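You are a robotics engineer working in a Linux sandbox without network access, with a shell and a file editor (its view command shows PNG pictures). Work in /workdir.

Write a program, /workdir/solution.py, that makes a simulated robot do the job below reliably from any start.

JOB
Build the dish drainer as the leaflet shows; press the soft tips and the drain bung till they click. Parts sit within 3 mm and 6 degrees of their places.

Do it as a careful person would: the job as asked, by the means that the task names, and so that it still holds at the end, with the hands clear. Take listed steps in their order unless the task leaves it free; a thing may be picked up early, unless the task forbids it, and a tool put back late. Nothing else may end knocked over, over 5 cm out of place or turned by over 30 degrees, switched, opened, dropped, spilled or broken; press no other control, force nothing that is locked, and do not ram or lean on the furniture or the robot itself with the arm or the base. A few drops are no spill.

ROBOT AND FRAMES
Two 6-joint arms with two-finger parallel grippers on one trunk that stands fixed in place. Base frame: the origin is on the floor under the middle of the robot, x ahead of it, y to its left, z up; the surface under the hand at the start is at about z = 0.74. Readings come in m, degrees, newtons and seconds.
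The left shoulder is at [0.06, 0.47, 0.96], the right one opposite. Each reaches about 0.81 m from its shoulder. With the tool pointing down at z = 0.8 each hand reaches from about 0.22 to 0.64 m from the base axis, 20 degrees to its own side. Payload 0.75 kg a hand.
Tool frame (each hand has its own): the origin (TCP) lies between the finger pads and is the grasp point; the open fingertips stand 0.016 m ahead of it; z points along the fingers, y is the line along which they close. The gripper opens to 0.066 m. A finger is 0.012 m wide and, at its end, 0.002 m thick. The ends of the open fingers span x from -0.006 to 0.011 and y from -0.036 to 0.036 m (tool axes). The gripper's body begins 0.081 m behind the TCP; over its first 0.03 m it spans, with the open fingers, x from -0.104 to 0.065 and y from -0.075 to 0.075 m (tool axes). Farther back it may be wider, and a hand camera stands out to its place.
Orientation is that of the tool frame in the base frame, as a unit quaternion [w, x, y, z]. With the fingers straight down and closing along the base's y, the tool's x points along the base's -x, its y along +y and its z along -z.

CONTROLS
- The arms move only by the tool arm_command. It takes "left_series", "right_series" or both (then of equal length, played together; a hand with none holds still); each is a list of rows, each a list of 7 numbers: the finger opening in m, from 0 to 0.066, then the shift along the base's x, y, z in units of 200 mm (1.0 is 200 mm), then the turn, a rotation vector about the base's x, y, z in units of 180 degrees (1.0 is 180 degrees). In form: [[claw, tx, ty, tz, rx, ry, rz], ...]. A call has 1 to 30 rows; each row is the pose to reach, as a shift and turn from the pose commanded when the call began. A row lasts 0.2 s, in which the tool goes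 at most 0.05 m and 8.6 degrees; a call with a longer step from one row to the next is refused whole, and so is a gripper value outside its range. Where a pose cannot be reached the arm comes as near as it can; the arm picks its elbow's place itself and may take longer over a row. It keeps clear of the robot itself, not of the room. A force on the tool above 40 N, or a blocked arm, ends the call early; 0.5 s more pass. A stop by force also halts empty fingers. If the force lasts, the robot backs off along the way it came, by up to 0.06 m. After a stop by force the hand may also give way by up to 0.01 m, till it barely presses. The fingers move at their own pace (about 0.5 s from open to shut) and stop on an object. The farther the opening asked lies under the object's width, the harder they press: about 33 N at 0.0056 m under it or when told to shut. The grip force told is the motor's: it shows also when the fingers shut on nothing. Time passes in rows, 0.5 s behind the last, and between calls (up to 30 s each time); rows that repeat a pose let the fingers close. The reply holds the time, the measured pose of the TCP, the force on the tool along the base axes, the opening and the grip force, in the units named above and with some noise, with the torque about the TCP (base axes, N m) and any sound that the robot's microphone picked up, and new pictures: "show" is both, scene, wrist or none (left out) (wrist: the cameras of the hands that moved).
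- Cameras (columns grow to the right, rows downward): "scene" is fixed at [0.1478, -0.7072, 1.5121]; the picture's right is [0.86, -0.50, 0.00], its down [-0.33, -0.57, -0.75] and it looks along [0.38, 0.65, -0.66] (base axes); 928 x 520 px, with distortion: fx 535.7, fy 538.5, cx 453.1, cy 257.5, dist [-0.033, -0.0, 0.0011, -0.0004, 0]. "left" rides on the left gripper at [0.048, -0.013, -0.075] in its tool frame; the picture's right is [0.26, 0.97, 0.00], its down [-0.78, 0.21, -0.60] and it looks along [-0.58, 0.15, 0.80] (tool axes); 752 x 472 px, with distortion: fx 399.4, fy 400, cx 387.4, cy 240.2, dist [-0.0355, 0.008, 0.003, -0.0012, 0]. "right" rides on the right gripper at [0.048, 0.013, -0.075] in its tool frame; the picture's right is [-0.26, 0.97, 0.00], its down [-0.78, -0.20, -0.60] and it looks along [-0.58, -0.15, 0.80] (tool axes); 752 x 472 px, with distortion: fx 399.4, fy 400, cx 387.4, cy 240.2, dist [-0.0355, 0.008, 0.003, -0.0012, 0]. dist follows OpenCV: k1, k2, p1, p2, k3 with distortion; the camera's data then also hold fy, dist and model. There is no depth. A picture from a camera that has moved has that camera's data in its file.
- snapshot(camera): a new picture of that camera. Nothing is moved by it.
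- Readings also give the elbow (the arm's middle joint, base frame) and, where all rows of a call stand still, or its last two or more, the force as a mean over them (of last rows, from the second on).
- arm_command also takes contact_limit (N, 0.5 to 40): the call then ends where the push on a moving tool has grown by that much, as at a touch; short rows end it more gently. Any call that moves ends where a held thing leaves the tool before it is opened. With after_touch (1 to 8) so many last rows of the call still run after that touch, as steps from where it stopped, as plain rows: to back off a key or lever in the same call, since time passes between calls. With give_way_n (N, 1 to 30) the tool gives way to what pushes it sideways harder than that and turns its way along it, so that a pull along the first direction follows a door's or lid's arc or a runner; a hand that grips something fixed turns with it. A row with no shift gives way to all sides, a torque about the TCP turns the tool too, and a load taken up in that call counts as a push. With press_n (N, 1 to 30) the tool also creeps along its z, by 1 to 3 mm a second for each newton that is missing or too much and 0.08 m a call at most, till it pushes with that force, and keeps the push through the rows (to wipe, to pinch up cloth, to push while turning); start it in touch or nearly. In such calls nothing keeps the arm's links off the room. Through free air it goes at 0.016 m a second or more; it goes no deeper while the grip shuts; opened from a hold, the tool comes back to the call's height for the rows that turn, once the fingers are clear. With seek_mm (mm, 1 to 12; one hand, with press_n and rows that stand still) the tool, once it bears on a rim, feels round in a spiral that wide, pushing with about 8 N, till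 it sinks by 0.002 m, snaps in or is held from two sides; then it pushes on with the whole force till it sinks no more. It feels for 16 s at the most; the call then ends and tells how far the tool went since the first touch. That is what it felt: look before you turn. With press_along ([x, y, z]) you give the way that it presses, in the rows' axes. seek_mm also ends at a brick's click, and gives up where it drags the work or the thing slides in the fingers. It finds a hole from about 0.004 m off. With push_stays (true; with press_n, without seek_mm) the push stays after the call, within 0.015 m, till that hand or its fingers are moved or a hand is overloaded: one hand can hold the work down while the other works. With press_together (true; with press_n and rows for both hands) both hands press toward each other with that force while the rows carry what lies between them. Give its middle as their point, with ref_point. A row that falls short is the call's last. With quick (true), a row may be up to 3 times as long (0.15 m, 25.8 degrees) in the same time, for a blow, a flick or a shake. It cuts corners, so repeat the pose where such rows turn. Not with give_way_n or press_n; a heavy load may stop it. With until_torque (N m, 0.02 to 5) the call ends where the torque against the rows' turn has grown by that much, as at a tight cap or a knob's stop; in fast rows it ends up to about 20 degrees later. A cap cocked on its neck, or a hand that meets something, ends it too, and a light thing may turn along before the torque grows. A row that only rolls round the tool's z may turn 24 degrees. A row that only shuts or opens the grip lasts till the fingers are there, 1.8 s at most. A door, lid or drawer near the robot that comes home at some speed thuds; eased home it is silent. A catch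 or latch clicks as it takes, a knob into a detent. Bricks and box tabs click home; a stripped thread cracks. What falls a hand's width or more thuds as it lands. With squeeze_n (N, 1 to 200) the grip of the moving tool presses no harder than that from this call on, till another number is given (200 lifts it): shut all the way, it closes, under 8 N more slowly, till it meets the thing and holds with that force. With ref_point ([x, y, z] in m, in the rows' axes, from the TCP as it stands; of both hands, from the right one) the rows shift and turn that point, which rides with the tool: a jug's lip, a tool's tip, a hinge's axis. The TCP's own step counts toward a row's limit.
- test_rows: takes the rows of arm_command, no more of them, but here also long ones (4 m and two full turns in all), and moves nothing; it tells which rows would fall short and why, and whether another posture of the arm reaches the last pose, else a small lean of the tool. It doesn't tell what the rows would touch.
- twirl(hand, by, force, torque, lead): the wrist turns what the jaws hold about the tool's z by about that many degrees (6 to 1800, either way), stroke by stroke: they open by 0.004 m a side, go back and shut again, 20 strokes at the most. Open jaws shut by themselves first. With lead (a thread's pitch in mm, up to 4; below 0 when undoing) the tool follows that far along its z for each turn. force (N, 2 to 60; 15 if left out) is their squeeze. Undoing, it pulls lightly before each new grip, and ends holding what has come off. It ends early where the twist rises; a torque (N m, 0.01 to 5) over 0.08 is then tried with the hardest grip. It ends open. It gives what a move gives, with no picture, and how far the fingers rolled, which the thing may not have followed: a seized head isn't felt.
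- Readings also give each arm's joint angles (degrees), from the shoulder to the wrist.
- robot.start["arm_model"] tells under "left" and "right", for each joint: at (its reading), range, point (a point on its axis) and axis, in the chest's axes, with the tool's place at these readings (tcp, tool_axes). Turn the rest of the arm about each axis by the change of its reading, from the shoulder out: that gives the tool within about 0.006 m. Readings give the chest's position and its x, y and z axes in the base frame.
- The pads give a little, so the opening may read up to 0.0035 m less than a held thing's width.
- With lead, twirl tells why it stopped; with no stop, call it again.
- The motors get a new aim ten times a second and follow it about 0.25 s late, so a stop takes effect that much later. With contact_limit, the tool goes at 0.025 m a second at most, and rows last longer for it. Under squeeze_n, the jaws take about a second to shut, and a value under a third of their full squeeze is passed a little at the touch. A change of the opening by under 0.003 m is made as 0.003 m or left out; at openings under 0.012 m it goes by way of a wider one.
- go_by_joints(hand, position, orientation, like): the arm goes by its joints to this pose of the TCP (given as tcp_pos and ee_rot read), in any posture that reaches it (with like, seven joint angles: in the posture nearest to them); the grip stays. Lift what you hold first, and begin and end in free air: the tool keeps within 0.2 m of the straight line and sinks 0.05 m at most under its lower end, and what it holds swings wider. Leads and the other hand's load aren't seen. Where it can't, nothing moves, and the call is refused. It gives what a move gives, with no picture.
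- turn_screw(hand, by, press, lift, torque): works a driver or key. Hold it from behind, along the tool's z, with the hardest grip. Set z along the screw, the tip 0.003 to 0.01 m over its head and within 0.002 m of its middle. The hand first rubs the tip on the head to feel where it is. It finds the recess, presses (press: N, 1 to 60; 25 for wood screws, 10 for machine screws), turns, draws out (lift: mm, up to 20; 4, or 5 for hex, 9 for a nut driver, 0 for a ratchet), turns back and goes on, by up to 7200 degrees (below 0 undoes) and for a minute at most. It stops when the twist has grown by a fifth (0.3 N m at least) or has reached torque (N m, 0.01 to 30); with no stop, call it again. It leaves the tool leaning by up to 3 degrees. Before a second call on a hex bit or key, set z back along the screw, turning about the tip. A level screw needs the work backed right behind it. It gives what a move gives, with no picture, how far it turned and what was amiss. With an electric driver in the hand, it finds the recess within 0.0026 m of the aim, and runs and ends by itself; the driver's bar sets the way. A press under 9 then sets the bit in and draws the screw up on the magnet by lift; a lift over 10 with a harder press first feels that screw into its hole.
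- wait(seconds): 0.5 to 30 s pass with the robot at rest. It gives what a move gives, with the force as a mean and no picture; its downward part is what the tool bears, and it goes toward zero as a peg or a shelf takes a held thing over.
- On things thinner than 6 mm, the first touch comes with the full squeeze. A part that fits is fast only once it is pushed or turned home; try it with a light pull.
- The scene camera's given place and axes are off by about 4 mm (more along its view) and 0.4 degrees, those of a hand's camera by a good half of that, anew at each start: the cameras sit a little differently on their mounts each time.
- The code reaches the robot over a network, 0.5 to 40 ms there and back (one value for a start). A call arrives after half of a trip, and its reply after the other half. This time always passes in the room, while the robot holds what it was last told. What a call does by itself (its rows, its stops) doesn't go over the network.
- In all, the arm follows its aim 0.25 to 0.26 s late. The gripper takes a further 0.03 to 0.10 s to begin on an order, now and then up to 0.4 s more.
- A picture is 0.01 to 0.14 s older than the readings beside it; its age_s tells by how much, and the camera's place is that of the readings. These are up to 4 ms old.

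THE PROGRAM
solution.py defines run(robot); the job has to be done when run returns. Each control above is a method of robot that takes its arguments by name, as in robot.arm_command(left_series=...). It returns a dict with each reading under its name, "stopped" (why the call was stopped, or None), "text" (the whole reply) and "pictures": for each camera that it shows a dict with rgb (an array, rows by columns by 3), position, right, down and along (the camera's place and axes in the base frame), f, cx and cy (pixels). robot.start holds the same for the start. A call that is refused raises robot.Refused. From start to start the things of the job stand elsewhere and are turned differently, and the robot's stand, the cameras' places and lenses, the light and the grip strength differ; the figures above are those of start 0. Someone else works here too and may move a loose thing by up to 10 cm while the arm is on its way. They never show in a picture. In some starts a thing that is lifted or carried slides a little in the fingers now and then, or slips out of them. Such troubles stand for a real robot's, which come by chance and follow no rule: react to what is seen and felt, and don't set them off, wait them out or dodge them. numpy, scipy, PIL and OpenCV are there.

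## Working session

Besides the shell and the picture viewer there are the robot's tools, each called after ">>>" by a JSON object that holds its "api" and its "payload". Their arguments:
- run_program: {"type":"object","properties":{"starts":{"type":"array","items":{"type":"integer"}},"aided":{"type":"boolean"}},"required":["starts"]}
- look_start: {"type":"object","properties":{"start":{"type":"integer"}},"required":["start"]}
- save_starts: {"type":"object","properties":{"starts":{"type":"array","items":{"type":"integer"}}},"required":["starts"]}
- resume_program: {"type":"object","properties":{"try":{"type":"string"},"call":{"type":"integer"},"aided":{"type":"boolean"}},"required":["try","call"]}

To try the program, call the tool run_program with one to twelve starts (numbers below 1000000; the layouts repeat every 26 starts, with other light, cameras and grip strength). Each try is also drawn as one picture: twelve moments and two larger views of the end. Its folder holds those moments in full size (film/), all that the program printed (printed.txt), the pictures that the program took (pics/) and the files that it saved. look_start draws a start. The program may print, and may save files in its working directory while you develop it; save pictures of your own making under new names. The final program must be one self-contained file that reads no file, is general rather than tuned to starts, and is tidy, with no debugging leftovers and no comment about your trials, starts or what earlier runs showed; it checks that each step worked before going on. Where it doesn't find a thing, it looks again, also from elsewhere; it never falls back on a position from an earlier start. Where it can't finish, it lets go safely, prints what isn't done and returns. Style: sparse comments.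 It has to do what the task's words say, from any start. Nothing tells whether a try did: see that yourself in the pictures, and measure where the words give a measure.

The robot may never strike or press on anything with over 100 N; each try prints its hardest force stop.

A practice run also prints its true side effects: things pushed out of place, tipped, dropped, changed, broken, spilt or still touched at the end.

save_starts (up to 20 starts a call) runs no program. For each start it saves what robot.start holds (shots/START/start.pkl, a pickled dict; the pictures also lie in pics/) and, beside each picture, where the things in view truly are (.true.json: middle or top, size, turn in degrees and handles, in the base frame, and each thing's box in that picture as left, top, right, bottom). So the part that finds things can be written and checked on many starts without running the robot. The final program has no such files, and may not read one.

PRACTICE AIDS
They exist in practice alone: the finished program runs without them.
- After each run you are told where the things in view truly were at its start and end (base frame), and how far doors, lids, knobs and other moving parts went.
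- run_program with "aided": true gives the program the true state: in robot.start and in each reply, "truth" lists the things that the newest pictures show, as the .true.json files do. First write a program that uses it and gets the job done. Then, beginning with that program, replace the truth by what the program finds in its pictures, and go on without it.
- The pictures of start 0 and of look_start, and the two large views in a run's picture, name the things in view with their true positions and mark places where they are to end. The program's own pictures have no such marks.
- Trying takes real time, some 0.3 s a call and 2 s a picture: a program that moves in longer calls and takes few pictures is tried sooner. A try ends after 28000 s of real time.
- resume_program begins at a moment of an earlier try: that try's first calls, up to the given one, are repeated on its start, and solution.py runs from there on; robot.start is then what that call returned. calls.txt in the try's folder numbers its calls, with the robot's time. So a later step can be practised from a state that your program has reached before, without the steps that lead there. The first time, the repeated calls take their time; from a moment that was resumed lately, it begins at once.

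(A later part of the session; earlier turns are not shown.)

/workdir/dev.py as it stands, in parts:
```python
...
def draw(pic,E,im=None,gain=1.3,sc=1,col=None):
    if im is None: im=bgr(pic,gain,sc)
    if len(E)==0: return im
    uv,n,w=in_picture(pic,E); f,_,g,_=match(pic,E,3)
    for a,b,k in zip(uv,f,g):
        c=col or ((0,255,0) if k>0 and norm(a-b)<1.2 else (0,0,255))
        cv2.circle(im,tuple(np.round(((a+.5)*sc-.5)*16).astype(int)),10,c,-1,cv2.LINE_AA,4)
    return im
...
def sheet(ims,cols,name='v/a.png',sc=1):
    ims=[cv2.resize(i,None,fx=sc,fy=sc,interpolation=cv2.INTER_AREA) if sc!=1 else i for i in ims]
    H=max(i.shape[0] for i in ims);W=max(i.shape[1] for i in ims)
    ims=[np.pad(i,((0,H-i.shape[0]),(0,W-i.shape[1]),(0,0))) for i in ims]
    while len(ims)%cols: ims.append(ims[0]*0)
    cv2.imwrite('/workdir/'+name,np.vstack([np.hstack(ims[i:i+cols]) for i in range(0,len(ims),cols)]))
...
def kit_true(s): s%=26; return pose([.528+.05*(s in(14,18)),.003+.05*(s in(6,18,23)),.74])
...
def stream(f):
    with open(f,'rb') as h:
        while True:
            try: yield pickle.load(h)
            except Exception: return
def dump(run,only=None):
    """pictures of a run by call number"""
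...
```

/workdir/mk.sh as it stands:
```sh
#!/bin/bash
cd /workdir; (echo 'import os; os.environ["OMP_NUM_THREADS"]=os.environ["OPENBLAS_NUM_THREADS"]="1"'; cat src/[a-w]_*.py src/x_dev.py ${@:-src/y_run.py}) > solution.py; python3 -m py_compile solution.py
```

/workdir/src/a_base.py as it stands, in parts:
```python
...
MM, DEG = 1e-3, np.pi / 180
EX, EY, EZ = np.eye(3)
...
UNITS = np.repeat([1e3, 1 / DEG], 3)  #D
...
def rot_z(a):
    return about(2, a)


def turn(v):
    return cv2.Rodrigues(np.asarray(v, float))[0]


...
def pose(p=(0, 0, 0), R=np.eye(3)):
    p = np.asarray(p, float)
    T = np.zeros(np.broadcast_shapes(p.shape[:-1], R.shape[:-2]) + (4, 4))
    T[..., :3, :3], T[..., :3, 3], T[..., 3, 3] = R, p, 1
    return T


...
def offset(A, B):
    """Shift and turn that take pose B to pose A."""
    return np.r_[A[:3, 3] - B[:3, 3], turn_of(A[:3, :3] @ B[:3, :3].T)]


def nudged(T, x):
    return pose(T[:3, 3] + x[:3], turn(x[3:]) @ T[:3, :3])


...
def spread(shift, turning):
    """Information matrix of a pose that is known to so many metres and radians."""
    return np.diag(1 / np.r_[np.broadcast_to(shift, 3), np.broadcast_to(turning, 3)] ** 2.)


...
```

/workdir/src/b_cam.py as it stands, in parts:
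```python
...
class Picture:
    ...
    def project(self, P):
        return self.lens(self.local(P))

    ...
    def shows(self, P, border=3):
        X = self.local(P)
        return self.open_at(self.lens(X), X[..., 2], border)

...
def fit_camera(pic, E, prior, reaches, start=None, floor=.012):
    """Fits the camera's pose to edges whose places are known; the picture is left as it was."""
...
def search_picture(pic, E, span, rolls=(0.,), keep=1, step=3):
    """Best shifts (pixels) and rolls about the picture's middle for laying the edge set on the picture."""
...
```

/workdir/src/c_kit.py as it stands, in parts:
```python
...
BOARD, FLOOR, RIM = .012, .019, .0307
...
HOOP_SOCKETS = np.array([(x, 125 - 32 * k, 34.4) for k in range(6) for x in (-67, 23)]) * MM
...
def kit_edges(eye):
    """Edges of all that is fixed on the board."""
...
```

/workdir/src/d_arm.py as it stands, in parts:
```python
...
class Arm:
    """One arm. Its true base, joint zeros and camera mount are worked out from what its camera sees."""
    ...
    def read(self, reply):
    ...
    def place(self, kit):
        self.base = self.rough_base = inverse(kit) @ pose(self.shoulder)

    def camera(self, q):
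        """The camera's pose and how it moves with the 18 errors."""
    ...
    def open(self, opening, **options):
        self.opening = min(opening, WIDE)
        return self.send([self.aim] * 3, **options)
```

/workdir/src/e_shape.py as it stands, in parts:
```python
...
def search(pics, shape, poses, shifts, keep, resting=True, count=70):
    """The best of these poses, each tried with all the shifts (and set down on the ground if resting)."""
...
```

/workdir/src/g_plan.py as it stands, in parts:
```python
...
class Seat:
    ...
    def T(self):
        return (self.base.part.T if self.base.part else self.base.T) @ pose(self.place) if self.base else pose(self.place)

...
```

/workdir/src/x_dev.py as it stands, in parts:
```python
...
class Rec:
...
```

```bash
cd /workdir && cat src/i_hands.py; cat dev.py
```

```text
# ---------------------------------------------------------------- taking and putting

class Builder(Scout):
    """Takes parts, passes them on and puts them into their seats."""

    def take(self, arm, part, grasp, width, lead=LEAD, approach=backed):
        """Takes a part from where it rests, or from the other hand."""
        giver = arm.partner if arm.partner.held is part else None
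        opening = min(width + PLAY, WIDE)
        arm.opening = min(arm.opening, opening)
        self.travel(arm, arm.solve(approach(part.T @ grasp, lead)), .002 if giver else .012)
        pic = self.look(arm, opening=opening)
        if giver:
            giver.hold(self.measure(giver, [pic], False))
        else:
            self.watch(pic, part)
        H = part.T @ grasp
        self.close_in(arm, H, approach)
        part.sure = False
        for squeeze in (7, 40):
            arm.open(0, squeeze_n=squeeze)
        note(' grasp', part.shape.name, arm.name, 'width %.1f' % (arm.width * 1e3), offset(arm.hand(), H) * UNITS)  #D
        if not least_width(width) < arm.width < width + .006:
            self.withdraw(arm, opening)
            raise Trouble(f'the fingers missed the {part.shape.name}')
        seen, nominal = inverse(arm.hand()) @ part.T, inverse(grasp)
        pinch = pose(EZ * .008)
        slip = offset(seen @ inverse(nominal) @ pinch, pinch) * [1, 0, 1, 0, 1, 0]
        arm.held, arm.grip_width, arm.grip = part, width, nudged(pinch, slip) @ inverse(pinch) @ nominal
        arm.doubt_grip()
        if giver:
            giver.held = None
            self.withdraw(giver, giver.grip_width + PLAY)
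        else:
            part.former, part.seat = [part.T], None
            arm.slide(raised(arm.hand(), .006), .1, False)
            for height in LIFT + np.arange(3) * .03:
                arm.slide(raised(H, height), .25)
                if self.room.clearance(arm, arm.q[None], arm.width, other=NOBODY)[0] > -.002:
                    break
        self.check_grip(arm)

    def close_in(self, arm, H, approach=backed):
        for goal, pace, within, height in ((approach(H, .018), .45, .0014, .4), (H, .2, .0011, .8)):
            arm.slide(goal, pace)
            if norm(offset(arm.hand(), goal)[:3]) > .014:
                raise Trouble(f'something is in the way of the {arm.name} hand')
            arm.settle(goal, within=within, height=height)

    def watch(self, pic, part):
        """Makes sure that the part to be taken and the loose things near it are still in their places."""
        if not self.confirm(part, [pic]):
            part.sure = False
            raise Trouble(f'the {part.shape.name} is not where it was')
        for other in self.room.parts:
            if other is not part and other.shape.lays and not other.seat and other.T is not None and self.absent(other, pic):
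                other.lose()
                raise Trouble(f'the {other.shape.name} is not where it was')

    def check_grip(self, arm):
        if arm.width < least_width(arm.grip_width):
            raise Trouble(f'the {arm.held.shape.name} slipped out of the fingers')

    def withdraw(self, arm, opening):
        arm.open(opening)
        arm.open(opening)
        way = next((way for way in (LEAD, SHORT, .015) if leeway(arm.solve(backed(arm.hand(), way))) > -2 * DEG), 0)
        arm.slide(backed(arm.hand(), way), .35, False)

    def let_go(self, arm):
        part = arm.held
        arm.ease()
        arm.held, part.info, part.sure = None, spread(.0015, 3 * DEG), False
        self.withdraw(arm, arm.grip_width + PLAY)

    def observe(self, arm, unlike, drop):
        """A picture of the part in this hand, taken from the side with the other hand's camera, which leaves
        room for this hand to go down by drop and draw back from there."""
        part, watcher, H = arm.held, arm.partner, arm.hand()
        low = part.shape.solid[np.argsort(part.shape.solid[:, 2])[:len(part.shape.solid) * 2 // 3 + 1], :3]
        P = moved(part.T, np.vstack([low[::len(low) // 5 + 1], part.shape.hull[np.argsort(part.shape.hull[:, 2])[:8:3]]]))
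        near, later = (np.concatenate([NOBODY] + [arm.solids(q) for q in arm.solve(poses) if leeway(q) > -9 * DEG])
                       for poses in (raised(H, np.array([-.03, 0])), backed(raised(H, -drop), np.array([0, SHORT]))))
        q = self.viewpoint(watcher, P, .125 + .9 * part.shape.size, 27, [np.cross(EZ, H[:3, 1])] + unlike, [part], near, later)
        return [] if q is None else [self.look(watcher, q)]

    def gauge(self, arm, within, unlike=(), drop=0.):
        """Pictures of the part in this hand from both cameras, till it is known so well where its lower end is."""
        self.check_grip(arm)
        part, pics = arm.held, [self.look(arm)]
        for _ in range(3):
            pics += self.observe(arm, list(unlike) + [pic.eye - part.middle for pic in pics[1:]], drop)
            fit = self.measure(arm, pics)
            level = arm.hand()[:2, :3]
            if fit.share > .55 and np.linalg.eigvalsh(level @ fit.cov[:3, :3] @ level.T).max() < within ** 2:
                break
        if not arm.hold(fit):
            raise Trouble(f'the {part.shape.name} is not to be made out in the fingers')
        return pics

    def lay(self, arm, T, blind=False):
        """Sets the part down in order to take it in another way."""
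        part = arm.held
        self.travel(arm, arm.solve(raised(T @ inverse(arm.grip), LIFT)))
        self.check_grip(arm)
        if not blind:
            arm.hold(self.measure(arm, [self.look(arm)]))
            if not self.still_good(arm, T, .01, -.003):
                return
        H = T @ inverse(arm.grip)
        arm.slide(raised(H, .008), .35)
        arm.settle(raised(H, .006), within=.002, height=.5)
        for level in (-.001, -.003, -.006):
            arm.slide(raised(H, level), .08, False)
            if arm.hand()[2, 3] < H[2, 3] + .001:
                break
        note(' lay', part.shape.name, arm.name, offset(arm.hand(), H) * UNITS)  #D
        self.let_go(arm)
        part.T, part.info = part.shape.set_down(pose(part.T[:3, 3], T[:3, :3])), spread([.002, .002, .0005], np.array([2, 2, 5]) * DEG)
        part.former, part.sure = [part.T], not blind and part.shape.core < .01

    def still_good(self, arm, T, lift, spare=-.0015):
        """Whether the hand, gripping as it does, can take its part to the pose T from so far above."""
        Q = arm.solve(raised(T @ inverse(arm.grip), np.array([0, lift])))
        return (leeway(Q) > -2 * DEG).all() and np.abs(Q - arm.q).max() < .8 and \
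            self.room.clearance(arm, Q[:1], min(arm.grip_width + PLAY, WIDE), loaded=False, other=NOBODY)[0] > spare

    def height(self, arm, seat):
        return (inverse(seat.T) @ arm.hand() @ arm.grip)[2, 3]

    def insert(self, arm, seat, T):
        """Puts the part into its seat, turned as in T. False if it sits in the fingers otherwise than was planned for."""
        part, spin, views, aside = arm.held, inverse(seat.T) @ T, [], np.zeros(3)

        def hand_at(height):
            return seat.T @ pose(aside + EZ * height) @ spin @ inverse(arm.grip)

        self.travel(arm, arm.solve(hand_at(seat.depth + .02)))
        for attempt in range(6):
            for _ in range(3):
                before = part.T
                pics = self.gauge(arm, .00035, views[-1:], self.height(arm, seat))
                if seat.base and not self.confirm(seat.base.part, pics) and not self.is_home(seat.base.part, seat.base):
                    seat.base.part.sure, seat.base.part.seat = False, None
                    raise Trouble(f'{seat.base.name} is not in its place any more')
                if not self.still_good(arm, seat.T @ spin, seat.depth + .015):
                    return False
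                if norm(moved(part.T, part.shape.hull) - moved(before, part.shape.hull), axis=1).max() < .005:
                    break
                self.travel(arm, arm.solve(hand_at(seat.depth + .015)), .006)
            views.append(pics[-1].eye - part.middle)
            aside = rot_z(2.4 * attempt) @ EX * .0012 * (attempt > 1)
            arm.slide(hand_at(seat.depth + .006))
            arm.settle(hand_at(seat.depth + .004), arm.grip[:3, 3], .0007, .15)
            arm.clicked = False
            if self.sink(arm, seat, hand_at) and (seat.clicks or self.bottomed(arm, seat) or self.sink(arm, seat, hand_at) and self.bottomed(arm, seat)):
                part.seat = seat
                self.let_go(arm)
                return True
            arm.ease()
            arm.slide(raised(arm.hand(), max(seat.depth + .012 - self.height(arm, seat), .005)), .15, False)
            arm.doubt_grip()
        raise Trouble(f'the {part.shape.name} does not go in')

    def sink(self, arm, seat, hand_at):
        """Lowers the part into its seat and leans on it as far as it resists. False if it stays on the rim or sticks."""
        height, lead = self.height(arm, seat), 0
        for _ in range(30):
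            force = 5.5 if height > seat.depth - .002 else 23 if seat.clicks else 11 if height > .003 else 3
            step = .003 + .3 * max(min(seat.depth - height, height), 0)
            most = max(force * arm.softness() - .003, 0)
            lead = min(lead, most)
            reply = arm.lean(hand_at(height - step - min(lead, .002)), max(lead - .002, 0) / arm.softness())
            before, height = height, self.height(arm, seat)
            note(' sink', 'step %.1f force %.1f height %.1f' % (step * 1e3, (lead + .003) / arm.softness(), height * 1e3), (inverse(seat.T) @ arm.hand() @ arm.grip)[:2, 3] * 1e3, arm.width)  #D
            self.check_grip(arm)
            if arm.clicked or reply['stopped'] or height < (-.005 if seat.clicks else .001) or lead == most and height > before - .0008:
                break
            lead = 1.3 * max(lead + step + height - before, 0)
        return arm.clicked if seat.clicks else height < seat.depth / 3

    def bottomed(self, arm, seat):
        """Whether the part, which may have slid in the fingers, is seen to be down in its seat."""
        arm.ease()
        arm.doubt_grip()
        seen = arm.hold(self.measure(arm, [self.look(arm.partner), self.look(arm)]))
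        off = moved(inverse(seat.T) @ arm.held.T, EZ * seat.depth) - EZ * seat.depth
        note(' bottomed', seen, off * 1e3)  #D
        return not seen or off[2] < seat.depth / 3 and norm(off[:2]) < .0055

    def straighten(self, arm, hoop, opening=.028):
        """A hoop that leans in its sockets is brought upright by nearly shutting the fingers round it."""
        shape, seat = hoop.shape, hoop.seat
        poses = seat.T @ (shape.spins[:, None] @ shape.grasps[shape.costs < 1]).reshape(-1, 4, 4)
        cost = Plan(self.room, hoop).rate(arm, poses, opening - PLAY, LIFT) + norm(poses - arm.hand(), axis=(1, 2))
        for _ in range(3):
            if angle(hoop.T[:3, 2], EZ) < 1.5 * DEG or cost.min() == np.inf:
                return
            note('STRAIGHTEN', angle(hoop.T[:3, 2], EZ) / DEG)  #D
            H, arm.opening = poses[cost.argmin()], opening
            self.travel(arm, arm.solve(backed(H, LEAD)))
            self.close_in(arm, H)
            arm.open(2 * shape.WIRE + .002)
            arm.open(2 * shape.WIRE + .002)
            self.withdraw(arm, opening)
            self.is_home(hoop, seat, [self.look(arm.partner), self.look(arm)])

    def check(self, part, seat, pics):
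        """Measures a part at its seat; False if the pictures show that it is not home."""
        home, prior = seat.home(part), spread([.0015, .0015, .004], 2.5 * DEG)
        heights, tilts = np.arange(0, min(seat.depth, .03) + .003, .0015), np.vstack([np.zeros(3), SIDES * 3 * DEG])
        fit = refit(self.screen(pics, part), part.shape, home, prior, np.outer(heights, EZ), tilts, home[:3, 3])
        off = offset(fit.T, home) * [1, 1, 1, 1, 1, len(part.shape.spins) < 24]
        note(' check', seat.name, 'share %.2f support %.0f' % (fit.share, fit.support), off * UNITS, np.sqrt(np.diag(fit.cov))[:3] * 1e3)  #D
        if fit.share < .45:
            return fit.missed < 6
        part.T, part.info = fit.T, softened(fit.info + prior, spread(.0004, .4 * DEG))
        off = np.maximum(np.where(np.arange(6) == 2, off, np.abs(off)) - np.sqrt(np.diag(fit.cov)), 0) / (1 + seat.clicks)
        if off[2] > .0025 or norm(off[:2]) > .0025 or norm(off[3:]) > 5.5 * DEG:
            return False
        seat.steady(part)
        return True

    def is_home(self, part, seat, pics=None):
        """Checks a part in these pictures and, if they leave a doubt, in close views from two sides."""
        if pics and self.check(part, seat, pics):
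            return True
        arm, pics = self.watcher(part.middle), []
        for _ in range(2):
            P = moved(seat.T, part.shape.solid[::len(part.shape.solid) // 6 + 1, :3])
            q = self.viewpoint(arm, P, .14 + 1.3 * part.shape.size, 35, [pic.eye - P.mean(0) for pic in pics], [part],
                               None if arm.partner.held else NOBODY)
            pics += [] if q is None else [self.look(arm, q)]
        return self.check(part, seat, pics)
import os
os.environ['OMP_NUM_THREADS']=os.environ['OPENBLAS_NUM_THREADS']='1'
import pickle,glob,json,sys,time
def load(*fs,g=None):
    for f in fs: exec(compile(open(f).read(),f,'exec'),g if g is not None else globals())
load(*sorted(glob.glob('/workdir/src/[a-w]_*.py')))
cv2.setNumThreads(1)
np.set_printoptions(precision=2,suppress=True,linewidth=190)
def bgr(pic,gain=1.3,sc=1): return cv2.resize(cv2.convertScaleAbs(pic.rgb[:,:,::-1],alpha=gain),None,fx=sc,fy=sc,interpolation=cv2.INTER_CUBIC)
def draw(pic,E,im=None,gain=1.3,sc=1,col=None):
    if im is None: im=bgr(pic,gain,sc)
    if len(E)==0: return im
    uv,n,w=in_picture(pic,E); f,_,g,_=match(pic,E,3)
    for a,b,k in zip(uv,f,g):
        c=col or ((0,255,0) if k>0 and norm(a-b)<1.2 else (0,0,255))
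        cv2.circle(im,tuple(np.round(((a+.5)*sc-.5)*16).astype(int)),10,c,-1,cv2.LINE_AA,4)
    return im
def crop(im,pic,P,r,sc=1):
    u,v=np.round((pic.project(P)+.5)*sc).astype(int); r=int(r*sc); u=int(np.clip(u,0,im.shape[1])); v=int(np.clip(v,0,im.shape[0]))
    return np.pad(im,((r,r),(r,r),(0,0)))[v:v+2*r,u:u+2*r].copy()
def sheet(ims,cols,name='v/a.png',sc=1):
    ims=[cv2.resize(i,None,fx=sc,fy=sc,interpolation=cv2.INTER_AREA) if sc!=1 else i for i in ims]
    H=max(i.shape[0] for i in ims);W=max(i.shape[1] for i in ims)
    ims=[np.pad(i,((0,H-i.shape[0]),(0,W-i.shape[1]),(0,0))) for i in ims]
    while len(ims)%cols: ims.append(ims[0]*0)
    cv2.imwrite('/workdir/'+name,np.vstack([np.hstack(ims[i:i+cols]) for i in range(0,len(ims),cols)]))
def label(im,t,s=.5): im=np.ascontiguousarray(im); cv2.putText(im,str(t),(3,14),0,s,(0,0,255),1,cv2.LINE_AA); return im
def start(s): return pickle.load(open(f'/workdir/shots/{s}/start.pkl','rb'))
def kit_true(s): s%=26; return pose([.528+.05*(s in(14,18)),.003+.05*(s in(6,18,23)),.74])
def pics(run):
    out=[]
    for d in pickle.load(open(f'/workdir/runs/{run}/pics.pkl','rb')):
        p=Picture(d['data']); p.T=d['T']; p.__dict__.update({k:v for k,v in d.items() if k not in('data','w')}); p.widths=d['w']; out.append(p)
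    return out
def stream(f):
    with open(f,'rb') as h:
        while True:
            try: yield pickle.load(h)
            except Exception: return
def dump(run,only=None):
    """pictures of a run by call number"""
    run=run if '/' in run else '/workdir/runs/'+run; out={}
    files=sorted((f for f in glob.glob(run+'/pics/*.png') if not os.path.basename(f).startswith('000')),key=lambda f:int(os.path.basename(f).split('_')[0])); k=0
    for d in stream(run+'/dump.pkl'):
        j=k
        while j<len(files) and not(files[j].endswith(d['name']+'.png') and np.allclose(json.load(open(files[j][:-3]+'json'))['position'],d['data']['position'],atol=2e-4)): j+=1
        if j==len(files): print('no picture',d['n'],d['name']); continue
        f=[files[j]]; k=j+1
        if only is not None and d['n'] not in only: continue
        p=Picture(dict(d['data'],rgb=cv2.imread(f[0])[:,:,::-1].copy())); p.T=d['T']; p.__dict__.update({k:v for k,v in d.items() if k not in('data',)})
        S=d['solids']
        p.cover(np.concatenate([S['left'][:4] if d['name']=='left' else S['left'],S['right'][:4] if d['name']=='right' else S['right'],[d['leaflet']] if d['name']!='scene' or d['leaflet'][:,2].max()>.281 else S['left'][:1]]))
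        out[d['n']]=p
    return out
SH=dict(tip=Tip(),bung=Bung(),peg=Peg(),hoop=Hoop(),teal=Cup(True),white=Cup(False),div=Divider())
BYNAME={s.name:s for s in SH.values()}
def overlay(V,shape,T,r=50,sc=3,gain=1.4,size=None):
    c=moved(T,shape.middle); out=[]
    for p in V:
        rr=size and shape.size*1.25*p.f[0]/p.local(c)[2]; s=size/2/rr if size else sc
        out.append(crop(draw(p,seen_edges(p,shape.edges,T),gain=gain,sc=s),p,c,rr or r,s))
    return out
def near(V,shape,T,n=4):
    c=moved(T,shape.middle); W=[p for p in V if p.shows(moved(T,shape.hull)).mean()>.85]
    return sorted(W,key=lambda p:norm(p.eye-c))[:n]
def things(s):
    out=json.load(open(glob.glob(f'/workdir/shots/{s%26}/pics/*scene*.true.json')[0]))['things']; K=inverse(kit_true(s))
    for t in out: t['c']=moved(K,t['centre'])
    return out
```

```bash
cd /workdir && cat > /tmp/cap.py <<'EOF'


_run = run
class Enough(BaseException): pass
_get = Rec.__getattr__
def _capped(self, name):
    if Rec.n > 110: raise Enough()
    return _get(self, name)
Rec.__getattr__ = _capped
def run(robot):
    try: _run(robot)
    except Enough: print('ended early on purpose')
EOF
cp /tmp/cap.py src/z_cap.py; ./mk.sh src/z_cap.py; tail -3 solution.py
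```

```text
def run(robot):
    try: _run(robot)
    except Enough: print('ended early on purpose')
```

>>> {"api": "run_program", "payload": {"starts": [250]}}

```text
start 250: the program ran to its end; ended at 349 s after 111 calls; force stops 0; side effects: none; picture: runs/030_start250/film.png
truly, at the start (base frame, m): plate hoop middle [0.518, 0.368, 0.798], turned -90.0 degrees; plate hoop middle [0.518, 0.332, 0.798], turned -90.0 degrees; plate hoop middle [0.518, 0.296, 0.798], turned -90.0 degrees; plate hoop middle [0.518, 0.26, 0.798], turned -90.0 degrees; plate hoop middle [0.518, 0.224, 0.798], turned -90.0 degrees; plate hoop middle [0.518, 0.188, 0.798], turned -90.0 degrees; bamboo peg middle [0.533, -0.202, 0.802], turned 90.0 degrees; bamboo peg middle [0.533, -0.252, 0.802], turned 90.0 degrees; bamboo peg middle [0.533, -0.302, 0.802], turned 90.0 degrees; bamboo peg middle [0.533, -0.352, 0.802], turned 90.0 degrees; white cutlery cup middle [0.65, -0.443, 0.782], turned 171.0 degrees; teal cutlery cup middle [0.689, -0.185, 0.794], turned 37.0 degrees; orange cup divider middle [0.658, 0.293, 0.803], turned -90.0 degrees; soft peg tip middle [0.412, -0.26, 0.762], turned -31.0 degrees; soft peg tip middle [0.461, -0.44, 0.751], turned 100.0 degrees; soft peg tip middle [0.361, -0.09, 0.751], turned 86.0 degrees
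truly, at the end (base frame, m): plate hoop middle [0.518, 0.368, 0.798], turned -90.0 degrees; plate hoop middle [0.518, 0.332, 0.798], turned -90.0 degrees; plate hoop middle [0.518, 0.296, 0.798], turned -90.0 degrees; plate hoop middle [0.518, 0.26, 0.798], turned -90.0 degrees; plate hoop middle [0.518, 0.224, 0.798], turned -90.0 degrees; plate hoop middle [0.518, 0.192, 0.798], turned -90.0 degrees; bamboo peg middle [0.533, -0.202, 0.802], turned 90.0 degrees; bamboo peg middle [0.533, -0.252, 0.802], turned 90.0 degrees; bamboo peg middle [0.533, -0.302, 0.802], turned 90.0 degrees; bamboo peg middle [0.533, -0.352, 0.802], turned 90.0 degrees; white cutlery cup middle [0.65, -0.443, 0.782], turned 171.0 degrees; teal cutlery cup middle [0.689, -0.185, 0.794], turned 37.0 degrees; orange cup divider middle [0.658, 0.293, 0.803], turned -90.0 degrees; soft peg tip middle [0.412, -0.26, 0.762], turned -31.0 degrees; soft peg tip middle [0.461, -0.44, 0.751], turned 100.0 degrees; soft peg tip middle [0.361, -0.09, 0.751], turned 86.0 degrees
Trouble: the bung is not where it was
Trouble: the bung is not to be found
ended early on purpose
```

```bash
cd /workdir && grep -v "arrived\|settle\|travel" runs/030_start250/log.txt | cut -c1-190 | head -120
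```

```text
6 14|   look left doubt 41.4 share 0.46 support 247 [-10.1  -16.37   6.05  -2.28  -1.78  -1.27]
7 16|   look left doubt 4.5 share 0.48 support 257 [-1.46 -1.29  1.33  0.64  0.04 -0.06]
8 19|   look left doubt 2.4 share 0.51 support 266 [ 0.94 -0.35  0.98  0.19  0.06  0.2 ]
9 23|   look left doubt 2.9 share 0.53 support 244 [-1.3  -1.14  1.1   0.31  0.04 -0.12]
10 26|   look left doubt 2.1 share 0.56 support 195 [-0.27  0.11 -1.11 -0.12 -0.   -0.11]
11 28|   look left doubt 1.9 share 0.52 support 255 [-0.19 -0.24 -0.28 -0.06  0.11 -0.05]
12 31|   look left doubt 2.1 share 0.32 support 49 [ 0.49  0.31  0.16  0.05 -0.04  0.05]
13 33|   look left doubt 2.6 share 0.50 support 113 [ 0.54 -0.48  0.64  0.12 -0.08  0.05]
15 43|   look right doubt 41.0 share 0.86 support 406 [-10.26  21.45   4.31   0.3   -2.48   1.7 ]
16 46|   look right doubt 5.8 share 0.89 support 389 [-0.1  -1.26  0.03  0.21 -0.08 -0.34]
17 50|   look right doubt 2.9 share 0.86 support 390 [-0.83 -0.65 -1.14  0.13 -0.2   0.03]
18 54|   look right doubt 1.4 share 0.86 support 390 [ 0.11  0.16  0.15 -0.02  0.04  0.06]
19 56|   look right doubt 1.5 share 0.88 support 363 [ 0.02  0.17 -0.38  0.03  0.01 -0.07]
20 60|   look right doubt 2.0 share 0.90 support 121 [ 0.45 -0.84  0.23  0.17  0.01  0.02]
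21 62|   look right doubt 1.9 share 0.97 support 47 [ 0.04  0.21 -0.17  0.14  0.01  0.01]
22 65|   look right doubt 1.6 share 0.81 support 24 [-0.31  0.15 -0.33  0.06  0.01 -0.01]
23 67|   spot teal cup examine [ 159.3 -188.8   44. ] 2 (array([ 163.75, -187.56,   53.54]), array([-0.01,  0.  , -1.  ]), '0.45 64')
23 67|   spot teal cup examine [ -70.7 -438.8   32. ] 3 (array([ -46.96, -454.3 ,   43.12]), array([ 0.15, -0.02, -0.99]), '0.09 14')
23 67|   spot teal cup examine [-120.7 -263.8   32. ] 3 (array([ -80.54, -265.33,   62.88]), array([-0.34, -0.01,  0.94]), '0.04 3')
23 67|   spot teal cup examine_propped [ 159.3 -188.8   44. ] 2 (array([ 163.01, -187.49,   49.2 ]), array([0.05, 0.  , 1.  ]), '0.51 84')
23 67|   spot teal cup examine_propped [ -70.7 -438.8   32. ] 3 (array([ -69.07, -458.51,   57.  ]), array([-0.04, -0.17, -0.98]), '0.12 19')
23 67| found teal cup (array([ 163.01, -187.49,   49.2 ]), array([0.05, 0.  , 1.  ]))
23 67|   spot tip examine [ -65.16 -443.44    9.6 ] 3 (array([ -66.52, -442.76,   10.53]), array([-0.52,  0.36, -0.77]), '0.90 52')
23 67| found tip (array([ -66.52, -442.76,   10.53]), array([-0.52,  0.36, -0.77]))
23 67|   spot tip examine [-116.16 -263.44   21.6 ] 3 (array([-116.11, -262.87,   21.18]), array([-0.01,  0.02,  1.  ]), '0.98 58')
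23 67| found tip (array([-116.11, -262.87,   21.18]), array([-0.01,  0.02,  1.  ]))
23 67|   spot tip examine [  57.84 -305.44   21.6 ] 3 (array([  57.88, -304.61,   22.31]), array([-0.03,  0.  ,  1.  ]), '1.00 39')
23 67| found tip (array([  57.88, -304.61,   22.31]), array([-0.03,  0.  ,  1.  ]))
23 67|   spot tip examine [-167.16  -92.44    9.6 ] 2 (array([-167.25,  -92.16,   10.  ]), array([ 0.47,  0.34, -0.82]), '0.96 30')
23 67| found tip (array([-167.25,  -92.16,   10.  ]), array([ 0.47,  0.34, -0.82]))
23 67|   spot bung examine [-97.63 194.92  21.6 ] 3 (array([-97.69, 193.79,  21.67]), array([0.21, 0.98, 0.05]), '0.88 50')
23 67| found bung (array([-97.69, 193.79,  21.67]), array([0.21, 0.98, 0.05]))
23 67|   spot white cup examine [ 109.3 -428.8   32. ] 3 (array([ 120.76, -449.32,   43.22]), array([0.04, 0.15, 0.99]), '0.69 193')
23 67| found white cup (array([ 120.76, -449.32,   43.22]), array([0.04, 0.15, 0.99]))
23 67| ===== the drain bung
24 97|   look left doubt 1.4 share 0.40 support 153 [-0.1  -0.31  0.2   0.03  0.12  0.02]
25 101|   look left doubt 1.6 share 0.32 support 32 [-0.   -0.29 -0.61 -0.23  0.01 -0.05]
25 101|   inspect bung [-98.91 194.38  23.75] [ 0.23  0.97 -0.  ] share 0.70 rival 0.55 1
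25 101| PICK bung left 8.3 [ -34.44   28.19  111.96   14.29   27.15 -123.86] [-1.  0. -0.] [-13.04   3.49  20.25]
27 105|   look left doubt 1.7 share 0.29 support 15 [-0.08  0.06 -0.3  -0.01  0.06 -0.01]
27 105|   confirm bung share 0.89 support 40 [-0.51 -0.37 -1.18 -0.39  0.14  0.18]
33 114|  grasp bung left width 16.0 [ 1.43 -0.87  0.45 -0.09 -0.06 -0.19]
35 117| NEXT lay 6.2
37 123|   look left doubt 1.5 share 0.33 support 9 [ 0.02  0.07  0.04 -0.01  0.    0.01]
37 123|   measure bung 1 share 0.79 support 23 [-0.48  0.25  1.96 -0.1   1.31  0.23] [0.22 0.21 1.16]
39 127|  lay bung left [ 0.75 -0.19 -0.13  0.02 -0.24  0.12]
43 132| PICK bung right 3.1 [  40.84   49.36   84.82   61.33   55.55 -118.84] [ 0.71  0.   -0.71] [-11.27   3.02  26.92]
46 143|   look right doubt 1.7 share 0.83 support 10 [-0.68 -0.08 -0.14 -0.06  0.03  0.02]
46 143|   confirm bung share 0.02 support 1 [ 0.13  0.07  0.01 -0.01 -0.    0.12]
46 143| TROUBLE the bung is not where it was
48 145| ===== the drain bung
50 148|   look right doubt 1.6 share 0.88 support 43 [-0.21 -0.26  0.26  0.    0.05  0.02]
51 155|   look right doubt 1.6 share 0.72 support 97 [-0.27  0.21  0.07  0.03 -0.05 -0.03]
51 155|   inspect bung [-184.5   -11.65   12.1 ] [ 0.05  0.03 -1.  ] share 0.06 rival 0.07 1
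54 166|   look left doubt 1.7 share 0.49 support 140 [-0.01  0.12  0.41  0.04  0.08 -0.01]
55 170|   look left doubt 1.7 share 0.99 support 117 [ 0.03  0.36 -0.56  0.07  0.05 -0.02]
55 170| found bung (array([-189.6 ,  -20.67,    9.43]), array([ 0.51, -0.86,  0.02]))
56 174|   look right doubt 1.3 share 0.74 support 184 [-0.16 -0.25  0.15 -0.05 -0.04 -0.  ]
57 179|   look right doubt 1.3 share 0.67 support 3 [-0.22 -0.    0.   -0.    0.01 -0.  ]
57 179|   inspect bung [-185.21  -11.56    9.19] [0.1  0.99 0.03] share 0.08 rival 0.08 1
62 195|   look left doubt 1.3 share 0.50 support 222 [-0.03  0.23  0.05  0.    0.02  0.04]
63 198|   look left doubt 1.4 share 0.45 support 181 [-0.72  0.36 -0.61 -0.08  0.04  0.03]
64 200|   look left doubt 1.3 share 0.43 support 103 [-0.41  0.2  -0.01 -0.    0.02 -0.07]
65 202|   look left doubt 1.3 share 0.47 support 155 [ 0.13  0.04  0.34  0.05  0.05 -0.06]
66 206| found bung (array([-189.64,  -20.7 ,    8.48]), array([ 0.49, -0.87, -0.02]))
67 212|   look right doubt 1.1 share 0.72 support 175 [-0.19  0.04 -0.02 -0.05 -0.01  0.01]
68 217|   look right doubt 1.3 share 0.45 support 2 [ 0.27 -0.01 -0.06  0.   -0.03 -0.01]
68 217|   inspect bung [-188.29  -12.43    7.5 ] [ 0.26  0.97 -0.04] share 0.06 rival 0.04 1
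72 227|   look left doubt 1.3 share 0.49 support 153 [-0.59  0.26 -0.02 -0.04 -0.   -0.03]
73 230|   look left doubt 1.4 share 0.49 support 166 [-0.29 -0.05  0.02  0.02  0.01  0.04]
74 232|   look left doubt 1.5 share 0.03 support 0 [-0.01 -0.   -0.01  0.    0.    0.  ]
75 236|   look left doubt 1.3 share 0.47 support 169 [ 0.07  0.25  0.12 -0.04 -0.04  0.02]
76 238|   look left doubt 1.2 share 0.28 support 35 [-0.13 -0.27 -0.05 -0.03 -0.02  0.  ]
77 240|   look left doubt 1.7 share 0.26 support 3 [-0.15  0.   -0.24 -0.01  0.04 -0.  ]
79 247|   look right doubt 1.3 share 0.70 support 224 [-0.61 -0.35 -0.35  0.08  0.   -0.01]
80 250|   look right doubt 1.3 share 0.78 support 254 [ 0.28  0.09  0.36 -0.06 -0.06 -0.03]
81 252|   look right doubt 1.3 share 0.98 support 19 [-0.02  0.41 -0.1   0.07  0.02  0.09]
82 256|   look right doubt 1.2 share 0.95 support 265 [-0.3  -0.31  0.39  0.01 -0.06 -0.03]
83 258|   look right doubt 1.1 share 0.96 support 66 [ 0.11 -0.03 -0.07  0.03 -0.04  0.02]
84 260|   look right doubt 1.4 share 0.84 support 10 [-0.01  0.35 -0.07  0.12  0.02  0.04]
85 263|   spot bung examine [-187.63    8.92    9.6 ] 3 (array([-188.75,   13.  ,    7.3 ]), array([ 0.56, -0.83, -0.06]), '0.59 23')
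85 263|   spot bung examine [-187.63  -24.08    9.6 ] 3 (array([-189.28,  -21.05,    7.74]), array([ 0.47, -0.88, -0.04]), '0.39 15')
85 263| found bung (array([-188.75,   13.  ,    7.3 ]), array([ 0.56, -0.83, -0.06]))
86 268|   look left doubt 1.2 share 0.35 support 77 [-0.58  0.1   0.31  0.06 -0.02 -0.08]
87 272|   look left doubt 1.5 share 0.42 support 73 [-0.18 -0.14  0.32 -0.1   0.03  0.03]
87 272|   inspect bung [-193.9     2.08   12.85] [ 0.02 -0.01 -1.  ] share 0.03 rival 0.04 1
87 272| TROUBLE the bung is not to be found
89 274| ===== the drain bung
91 283|   look left doubt 1.3 share 0.49 support 136 [-0.    0.19  0.21  0.03  0.04 -0.06]
92 286|   look left doubt 1.5 share 0.99 support 118 [ 0.25  0.27 -0.36  0.02 -0.02 -0.05]
92 286| found bung (array([-189.73,  -20.93,    9.26]), array([ 0.51, -0.86,  0.03]))
93 290|   look right doubt 1.1 share 0.75 support 181 [-0.35 -0.03 -0.03 -0.02  0.01  0.04]
94 296|   look right doubt 1.3 share 0.64 support 3 [-0.03 -0.    0.   -0.    0.   -0.  ]
94 296|   inspect bung [-186.28  -10.54   12.98] [ 0.04 -0.02 -1.  ] share 0.06 rival 0.06 1
99 312|   look left doubt 1.1 share 0.49 support 216 [ 0.05 -0.06  0.16 -0.02  0.02  0.02]
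100 314|   look left doubt 1.2 share 0.49 support 196 [-0.67  0.22 -0.29 -0.06  0.01  0.03]
101 316|   look left doubt 1.1 share 0.42 support 102 [-0.3   0.35 -0.05  0.03  0.   -0.02]
102 319|   look left doubt 1.2 share 0.47 support 154 [ 0.13  0.2   0.25  0.05  0.03 -0.04]
103 322| found bung (array([-189.44,  -21.27,    7.55]), array([ 0.49, -0.87, -0.05]))
104 328|   look right doubt 1.0 share 0.75 support 183 [-0.05 -0.13 -0.27 -0.05  0.01 -0.03]
105 333|   look right doubt 1.3 share 0.67 support 3 [ 0.15 -0.01 -0.05  0.   -0.02 -0.  ]
105 333|   inspect bung [-187.12  -12.22    8.54] [ 0.22  0.98 -0.02] share 0.07 rival 0.07 1
109 344|   look left doubt 1.2 share 0.49 support 154 [-0.64  0.08 -0.09 -0.05  0.02 -0.04]
110 346|   look left doubt 1.3 share 0.50 support 171 [-0.28  0.08  0.06  0.03 -0.02  0.05]
111 349|   look left doubt 1.3 share 0.06 support 1 [-0.01 -0.   -0.01  0.    0.01 -0.  ]
```

```bash
cd /workdir && python3 - <<'EOF'
import glob,re,numpy as np
np.set_printoptions(precision=2,suppress=True,linewidth=200)
rows=[];allsh=[];four=[]
for f in sorted(glob.glob('runs/0[12][0-9]_start*/log.txt')):
    L=[l for l in open(f) if ' look ' in l]
    for side in('left','right'):
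        S=[l for l in L if 'look '+side in l]
        if not S: continue
        def p(l):
            m=re.search(r'doubt ([\d.]+) share ([\d.]+) support (\d+) \[(.*)\]',l); return [float(m[1]),float(m[2]),float(m[3])]+[float(x) for x in m[4].split()]
        try: A=np.array([p(l) for l in S])
        except Exception as e: continue
        if A[0,0]>20: rows.append((f.split('/')[1],side,A[0])); four.append(A[:4,1].min())
        allsh+= [(a[1],a[2]) for a in A]
R=np.array([r[2] for r in rows]); print(len(R))
print('first share pct',np.percentile(R[:,1],[0,2,10,50,100]),'support',np.percentile(R[:,2],[0,2,10,50,100]))
print('min of four',np.percentile(four,[0,2,10,50,100]))
print('offset std',R[:,3:].std(0),'max',np.abs(R[:,3:]).max(0))
for r in sorted(rows,key=lambda r:r[2][1])[:8]: print(r)
for r in sorted(rows,key=lambda r:-np.linalg.norm(r[2][6:]))[:8]: print(r)
A=np.array(allsh); 
for lo,hi in((20,60),(60,150),(150,1000)):
    m=(A[:,1]>lo)&(A[:,1]<=hi); print(lo,hi,m.sum(),np.percentile(A[m,0],[0,.1,1,5,50]))
EOF
cat > t8.py <<'EOF'
exec(open('dev.py').read())
run='030_start250'
D=dump(run,only=[6,7,15])
R=list(stream(f'runs/{run}/replies.pkl'))
ims=[]
for n in (6,15):
    p=D[n]; E=kit_edges(p.eye); ims.append(draw(p,E[p.shows(E[:,:3])]))
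sheet(ims,2)
EOF
python3 t8.py
```

```text
211
first share pct [0.75 0.8  0.87 0.9  0.95] support [348.  364.4 399.  447.  523. ]
min of four [0.75 0.79 0.85 0.88 0.93]
offset std [5.96 6.57 4.91 1.9  1.92 2.29] max [17.33 15.35 16.5   4.82  5.42  6.57]
('021_start127', 'right', array([ 41.5 ,   0.75, 348.  ,  -1.14,  -5.83,   0.82,  -1.25,  -0.51,  -0.75]))
('023_start208', 'right', array([ 41.  ,   0.76, 358.  ,  -8.44,   4.95,  10.68,   2.11,  -1.71,   1.07]))
('024_start306', 'right', array([ 41.5 ,   0.76, 352.  ,  -5.65,  -2.45,   1.75,  -1.12,  -0.36,   0.02]))
('022_start137', 'right', array([ 41.5 ,   0.78, 391.  ,  -3.72, -10.48,   4.03,   0.22,   2.31,   1.47]))
('020_start111', 'right', array([ 41.5 ,   0.79, 360.  ,  -2.56,  -4.8 ,   7.13,   0.34,   2.12,   1.2 ]))
('020_start120', 'right', array([ 41.1 ,   0.82, 376.  ,  -7.26,   9.48,   1.09,   0.05,  -2.1 ,   2.4 ]))
('021_start125', 'right', array([ 41.  ,   0.84, 370.  ,   0.55,   2.45,   2.74,   1.12,  -1.1 ,  -0.41]))
('022_start125', 'right', array([ 41.  ,   0.84, 371.  ,   0.55,   2.32,   2.73,   1.13,  -1.11,  -0.44]))
('023_start212', 'right', array([ 41.1 ,   0.89, 380.  ,   9.8 ,   0.4 ,  10.23,  -4.82,  -4.33,   4.62]))
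('022_start108', 'right', array([ 41.  ,   0.9 , 406.  ,   0.  ,   9.05,   2.96,  -4.54,  -4.11,   4.19]))
('020_start108', 'right', array([ 41.  ,   0.91, 406.  ,   0.09,   8.67,   3.02,  -4.51,  -4.07,   4.21]))
('022_start153', 'left', array([ 41.1 ,   0.9 , 473.  ,  -6.27,  -7.91,  -1.04,  -0.35,  -2.46,   6.57]))
('027_start231', 'left', array([ 41.2 ,   0.92, 512.  ,   1.04,  -4.34,  -4.75,   0.03,  -2.76,   6.41]))
('021_start127', 'left', array([ 41.2 ,   0.91, 477.  ,  -9.2 , -15.13,   3.93,  -0.23,  -2.21,   6.37]))
('028_start237', 'right', array([ 41.1 ,   0.9 , 428.  ,   1.01,   2.69,  -3.09,  -1.56,  -1.76,   6.12]))
('020_start119', 'left', array([ 41.2 ,   0.92, 456.  ,  11.38,  -8.37,   1.93,   0.73,  -3.5 ,  -5.43]))
20 60 3652 [0.06 0.06 0.08 0.11 0.81]
60 150 5117 [0.12 0.15 0.21 0.44 0.82]
150 1000 8602 [0.41 0.57 0.68 0.74 0.85]
```

View /workdir/v/a.png

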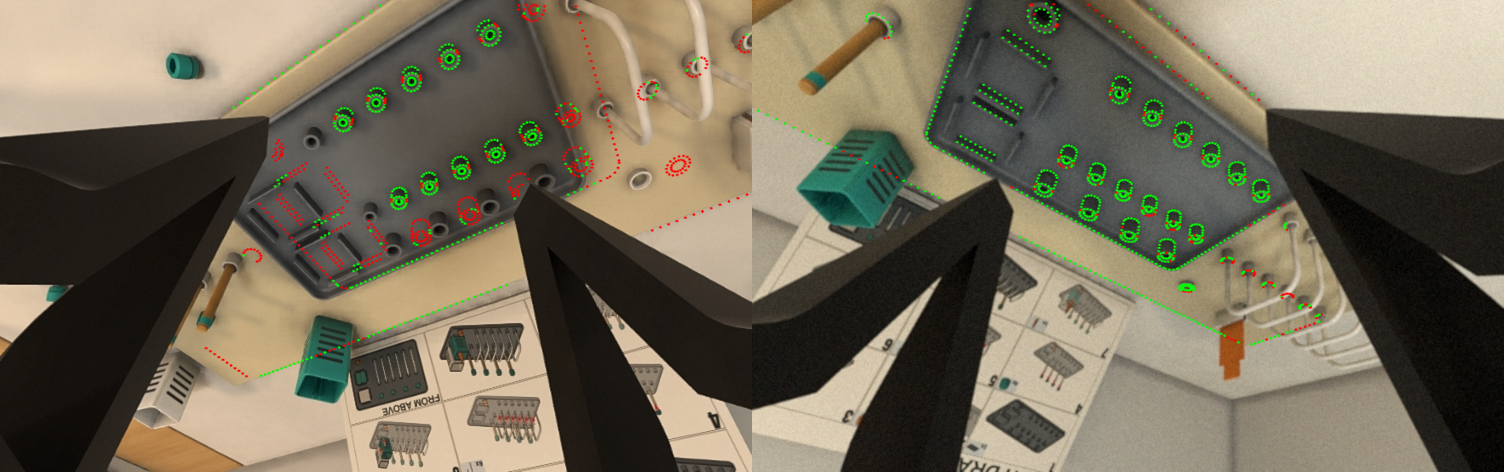

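```bash
cd /workdir && cat > t8.py <<'EOF'
exec(open('dev.py').read())
run='030_start250'
D=dump(run,only=[6])
p=D[6]; Tf=p.T
E=kit_edges(p.eye)
for dy in(-.032,0,.032):
    f=fit_camera(p,E,spread(.02,4*DEG),(7,5,3,2),pose(EY*dy)@Tf); print(dy,f.share,f.support,offset(f.T,Tf)*UNITS)
    if dy==0 or f.share>.7: best=f
# prior pose
x=np.array([-10.1,-16.37,6.05,-2.28,-1.78,-1.27])/UNITS
T0=pose(Tf[:3,3]-x[:3],turn(-x[3:])@Tf[:3,:3])
good=max((fit_camera(p,E,spread(.02,4*DEG),(7,5,3,2),pose(EY*dy)@Tf) for dy in(-.032,.032)),key=lambda f:f.support)
print('true offset',offset(good.T,T0)*UNITS, 'in camera', T0[:3,:3].T@offset(good.T,T0)[3:]/DEG)
P=np.array([[0,0,FLOOR],[0,.1,FLOOR],[0,-.1,FLOOR]])
p.T=T0; a=p.project(P); p.T=good.T; print(p.project(P)-a)
p.T=T0
for span in(66,100):
    t=time.time()
    S=search_picture(p,E[p.shows(E[:,:3])],span,np.arange(-4,5)*1.5*DEG,8); print(time.time()-t)
    for d,roll in S:
        t=time.time(); f=fit_camera(p,E,spread(.018,3*DEG),(7,5,3,2),p.T@pose(R=turn([d[1]/430,-d[0]/430,0])@rot_z(-roll))); print(span,d,roll/DEG,'%.2f %.0f'%(f.share,f.support),'%.2f'%(time.time()-t))
EOF
python3 t8.py
```

```text
-0.032 0.4159758697105863 239.84675183147658 [ -1.11 -34.56   0.13   0.44  -0.18   0.09]
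0 0.46970197332234526 262.2606688864834 [-0.98 -2.66  0.46  0.45 -0.14  0.12]
0.032 0.9324878814003456 506.71806599394745 [-0.98 29.35  0.19  0.45 -0.15  0.11]
true offset [-11.08  12.98   6.24  -1.83  -1.93  -1.17] in camera [-2.58 -1.2   0.58]
[[ 1.66 -6.04]
 [-2.2  -5.16]
 [ 6.12 -7.41]]
0.2532994747161865
66 [ 3. -9.] 1.5 0.38 207 0.02
66 [0. 0.] -1.5 0.45 247 0.02
66 [-6. -9.] 0.0 0.60 324 0.02
66 [ 36. -24.] 0.0 0.45 252 0.02
66 [ 12. -12.] -1.5 0.28 155 0.02
66 [12. -3.] -1.5 0.24 132 0.02
66 [ 51. -33.] 0.0 0.25 146 0.02
66 [  3. -18.] -6.0 0.19 107 0.02
0.5143744945526123
100 [  2. -10.] 1.5 0.40 217 0.02
100 [-1. -1.] -1.5 0.51 280 0.02
100 [ 11. -10.] 0.0 0.34 191 0.02
100 [ 32. -22.] 1.5 0.44 242 0.02
100 [ 8. -1.] -3.0 0.24 135 0.02
100 [-10.  -4.] 1.5 0.31 168 0.02
100 [ 50. -31.] 0.0 0.22 125 0.02
100 [  8. -19.] -6.0 0.18 101 0.02
```

```bash
cd /workdir && cat > t8.py <<'EOF'
exec(open('dev.py').read())
import types
part=int(sys.argv[1]); rng=np.random.default_rng(part)
runs=sorted(glob.glob('runs/02[3-8]_start*/dump.pkl'))[part::2][:22]+['runs/030_start250/dump.pkl']
PITCH=norm(HOOP_SOCKETS[0]-HOOP_SOCKETS[2])
def starts_for(pic,E,doubt,keep):
    rolls = np.arange(-4, 5) * 1.5 * DEG if doubt > 10 else [0.]
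    return [None]+[pic.T @ pose(R=turn([d[1] / 430, -d[0] / 430, 0]) @ rot_z(-roll)) for d, roll in search_picture(pic, E[pic.shows(E[:, :3])], int(min(66, 3.5 * doubt + 6)), rolls, keep)]
def best(pic,E,prior,reaches,starts): return max((fit_camera(pic,E,prior,reaches,T) for T in starts),key=lambda f:f.support)
res={}
for f in runs:
    run=f.split('/')[1]
    R=[]; 
    for r in stream(f'runs/{run}/replies.pkl'):
        R.append(r)
        if len(R)>40: break
    first={}
    for d in stream(f):
        if d['name']!='scene': first.setdefault(d['name'],d['n'])
        if len(first)==2: break
    if len(first)<2 or max(first.values())>39: continue
    import itertools
    _s=stream
    stream=lambda f: itertools.islice(_s(f),22)
    D=dump(run,only=list(first.values())); stream=_s
    for name,n in first.items():
        pic=D[n]; arm=Arm(types.SimpleNamespace(start=R[0][2]),name); arm.place(kit_true(int(run.split('start')[1]))); arm.read(R[n][2])
        E=kit_edges(pic.eye); true=max((fit_camera(pic,E,spread(.02,4*DEG),(7,5,3,2),pose(EY*dy)@pic.T) for dy in(-.032,0,.032)),key=lambda f:f.support).T
        _,J=arm.camera(arm.q); cov=2*J@arm.cov@J.T+np.linalg.inv(spread(.0004,.07*DEG)); prior=np.linalg.inv(cov)
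        for k in range(8):
            x=rng.normal(size=6)*np.array([6,6.6,5,1.9,1.9,2.3])/UNITS*1.3
            pic.T=nudged(true,x); E=kit_edges(pic.eye)
            S=starts_for(pic,E,41,8)
            out={'old':best(pic,E,prior,(7,5,3,2),S[:4]),'more':best(pic,E,prior,(7,5,3,2),S),'wide':best(pic,E,prior,(14,10,7,5,3,2),S)}
            b=out['wide']
            out['wide+pitch']=best(pic,E,prior,(14,10,7,5,3,2),[pose(EY*PITCH*k)@b.T for k in range(-2,3)])
            for key,fit in out.items(): res.setdefault(key,[]).append((norm(offset(fit.T,true)[:3])<.004,fit.share))
for key,v in res.items():
    v=np.array(v); bad=v[v[:,0]==0,1]; print(key,len(v),'wrong',len(bad),'wrong shares',np.sort(bad)[::-1][:12],'least right',v[v[:,0]==1,1].min())
EOF
(python3 t8.py 0 > /tmp/a0 2>&1 &  python3 t8.py 1 > /tmp/a1 2>&1; wait); cat /tmp/a0 /tmp/a1
```

```text
old 368 wrong 42 wrong shares [0.82 0.81 0.8  0.79 0.79 0.79 0.79 0.77 0.77 0.76 0.75 0.75] least right 0.5270168194489797
more 368 wrong 40 wrong shares [0.82 0.81 0.8  0.79 0.79 0.79 0.79 0.77 0.77 0.76 0.75 0.75] least right 0.5270168194489797
wide 368 wrong 2 wrong shares [0.82 0.43] least right 0.8155770167239564
wide+pitch 368 wrong 0 wrong shares [] least right 0.8148606236775966
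old 368 wrong 39 wrong shares [0.76 0.76 0.75 0.74 0.73 0.72 0.72 0.72 0.7  0.6  0.57 0.57] least right 0.5719849347692338
more 368 wrong 35 wrong shares [0.76 0.76 0.74 0.73 0.72 0.7  0.69 0.6  0.57 0.56 0.55 0.53] least right 0.6100662944445143
wide 368 wrong 3 wrong shares [0.77 0.76 0.47] least right 0.7997950490789929
wide+pitch 368 wrong 0 wrong shares [] least right 0.8302691978093681
```

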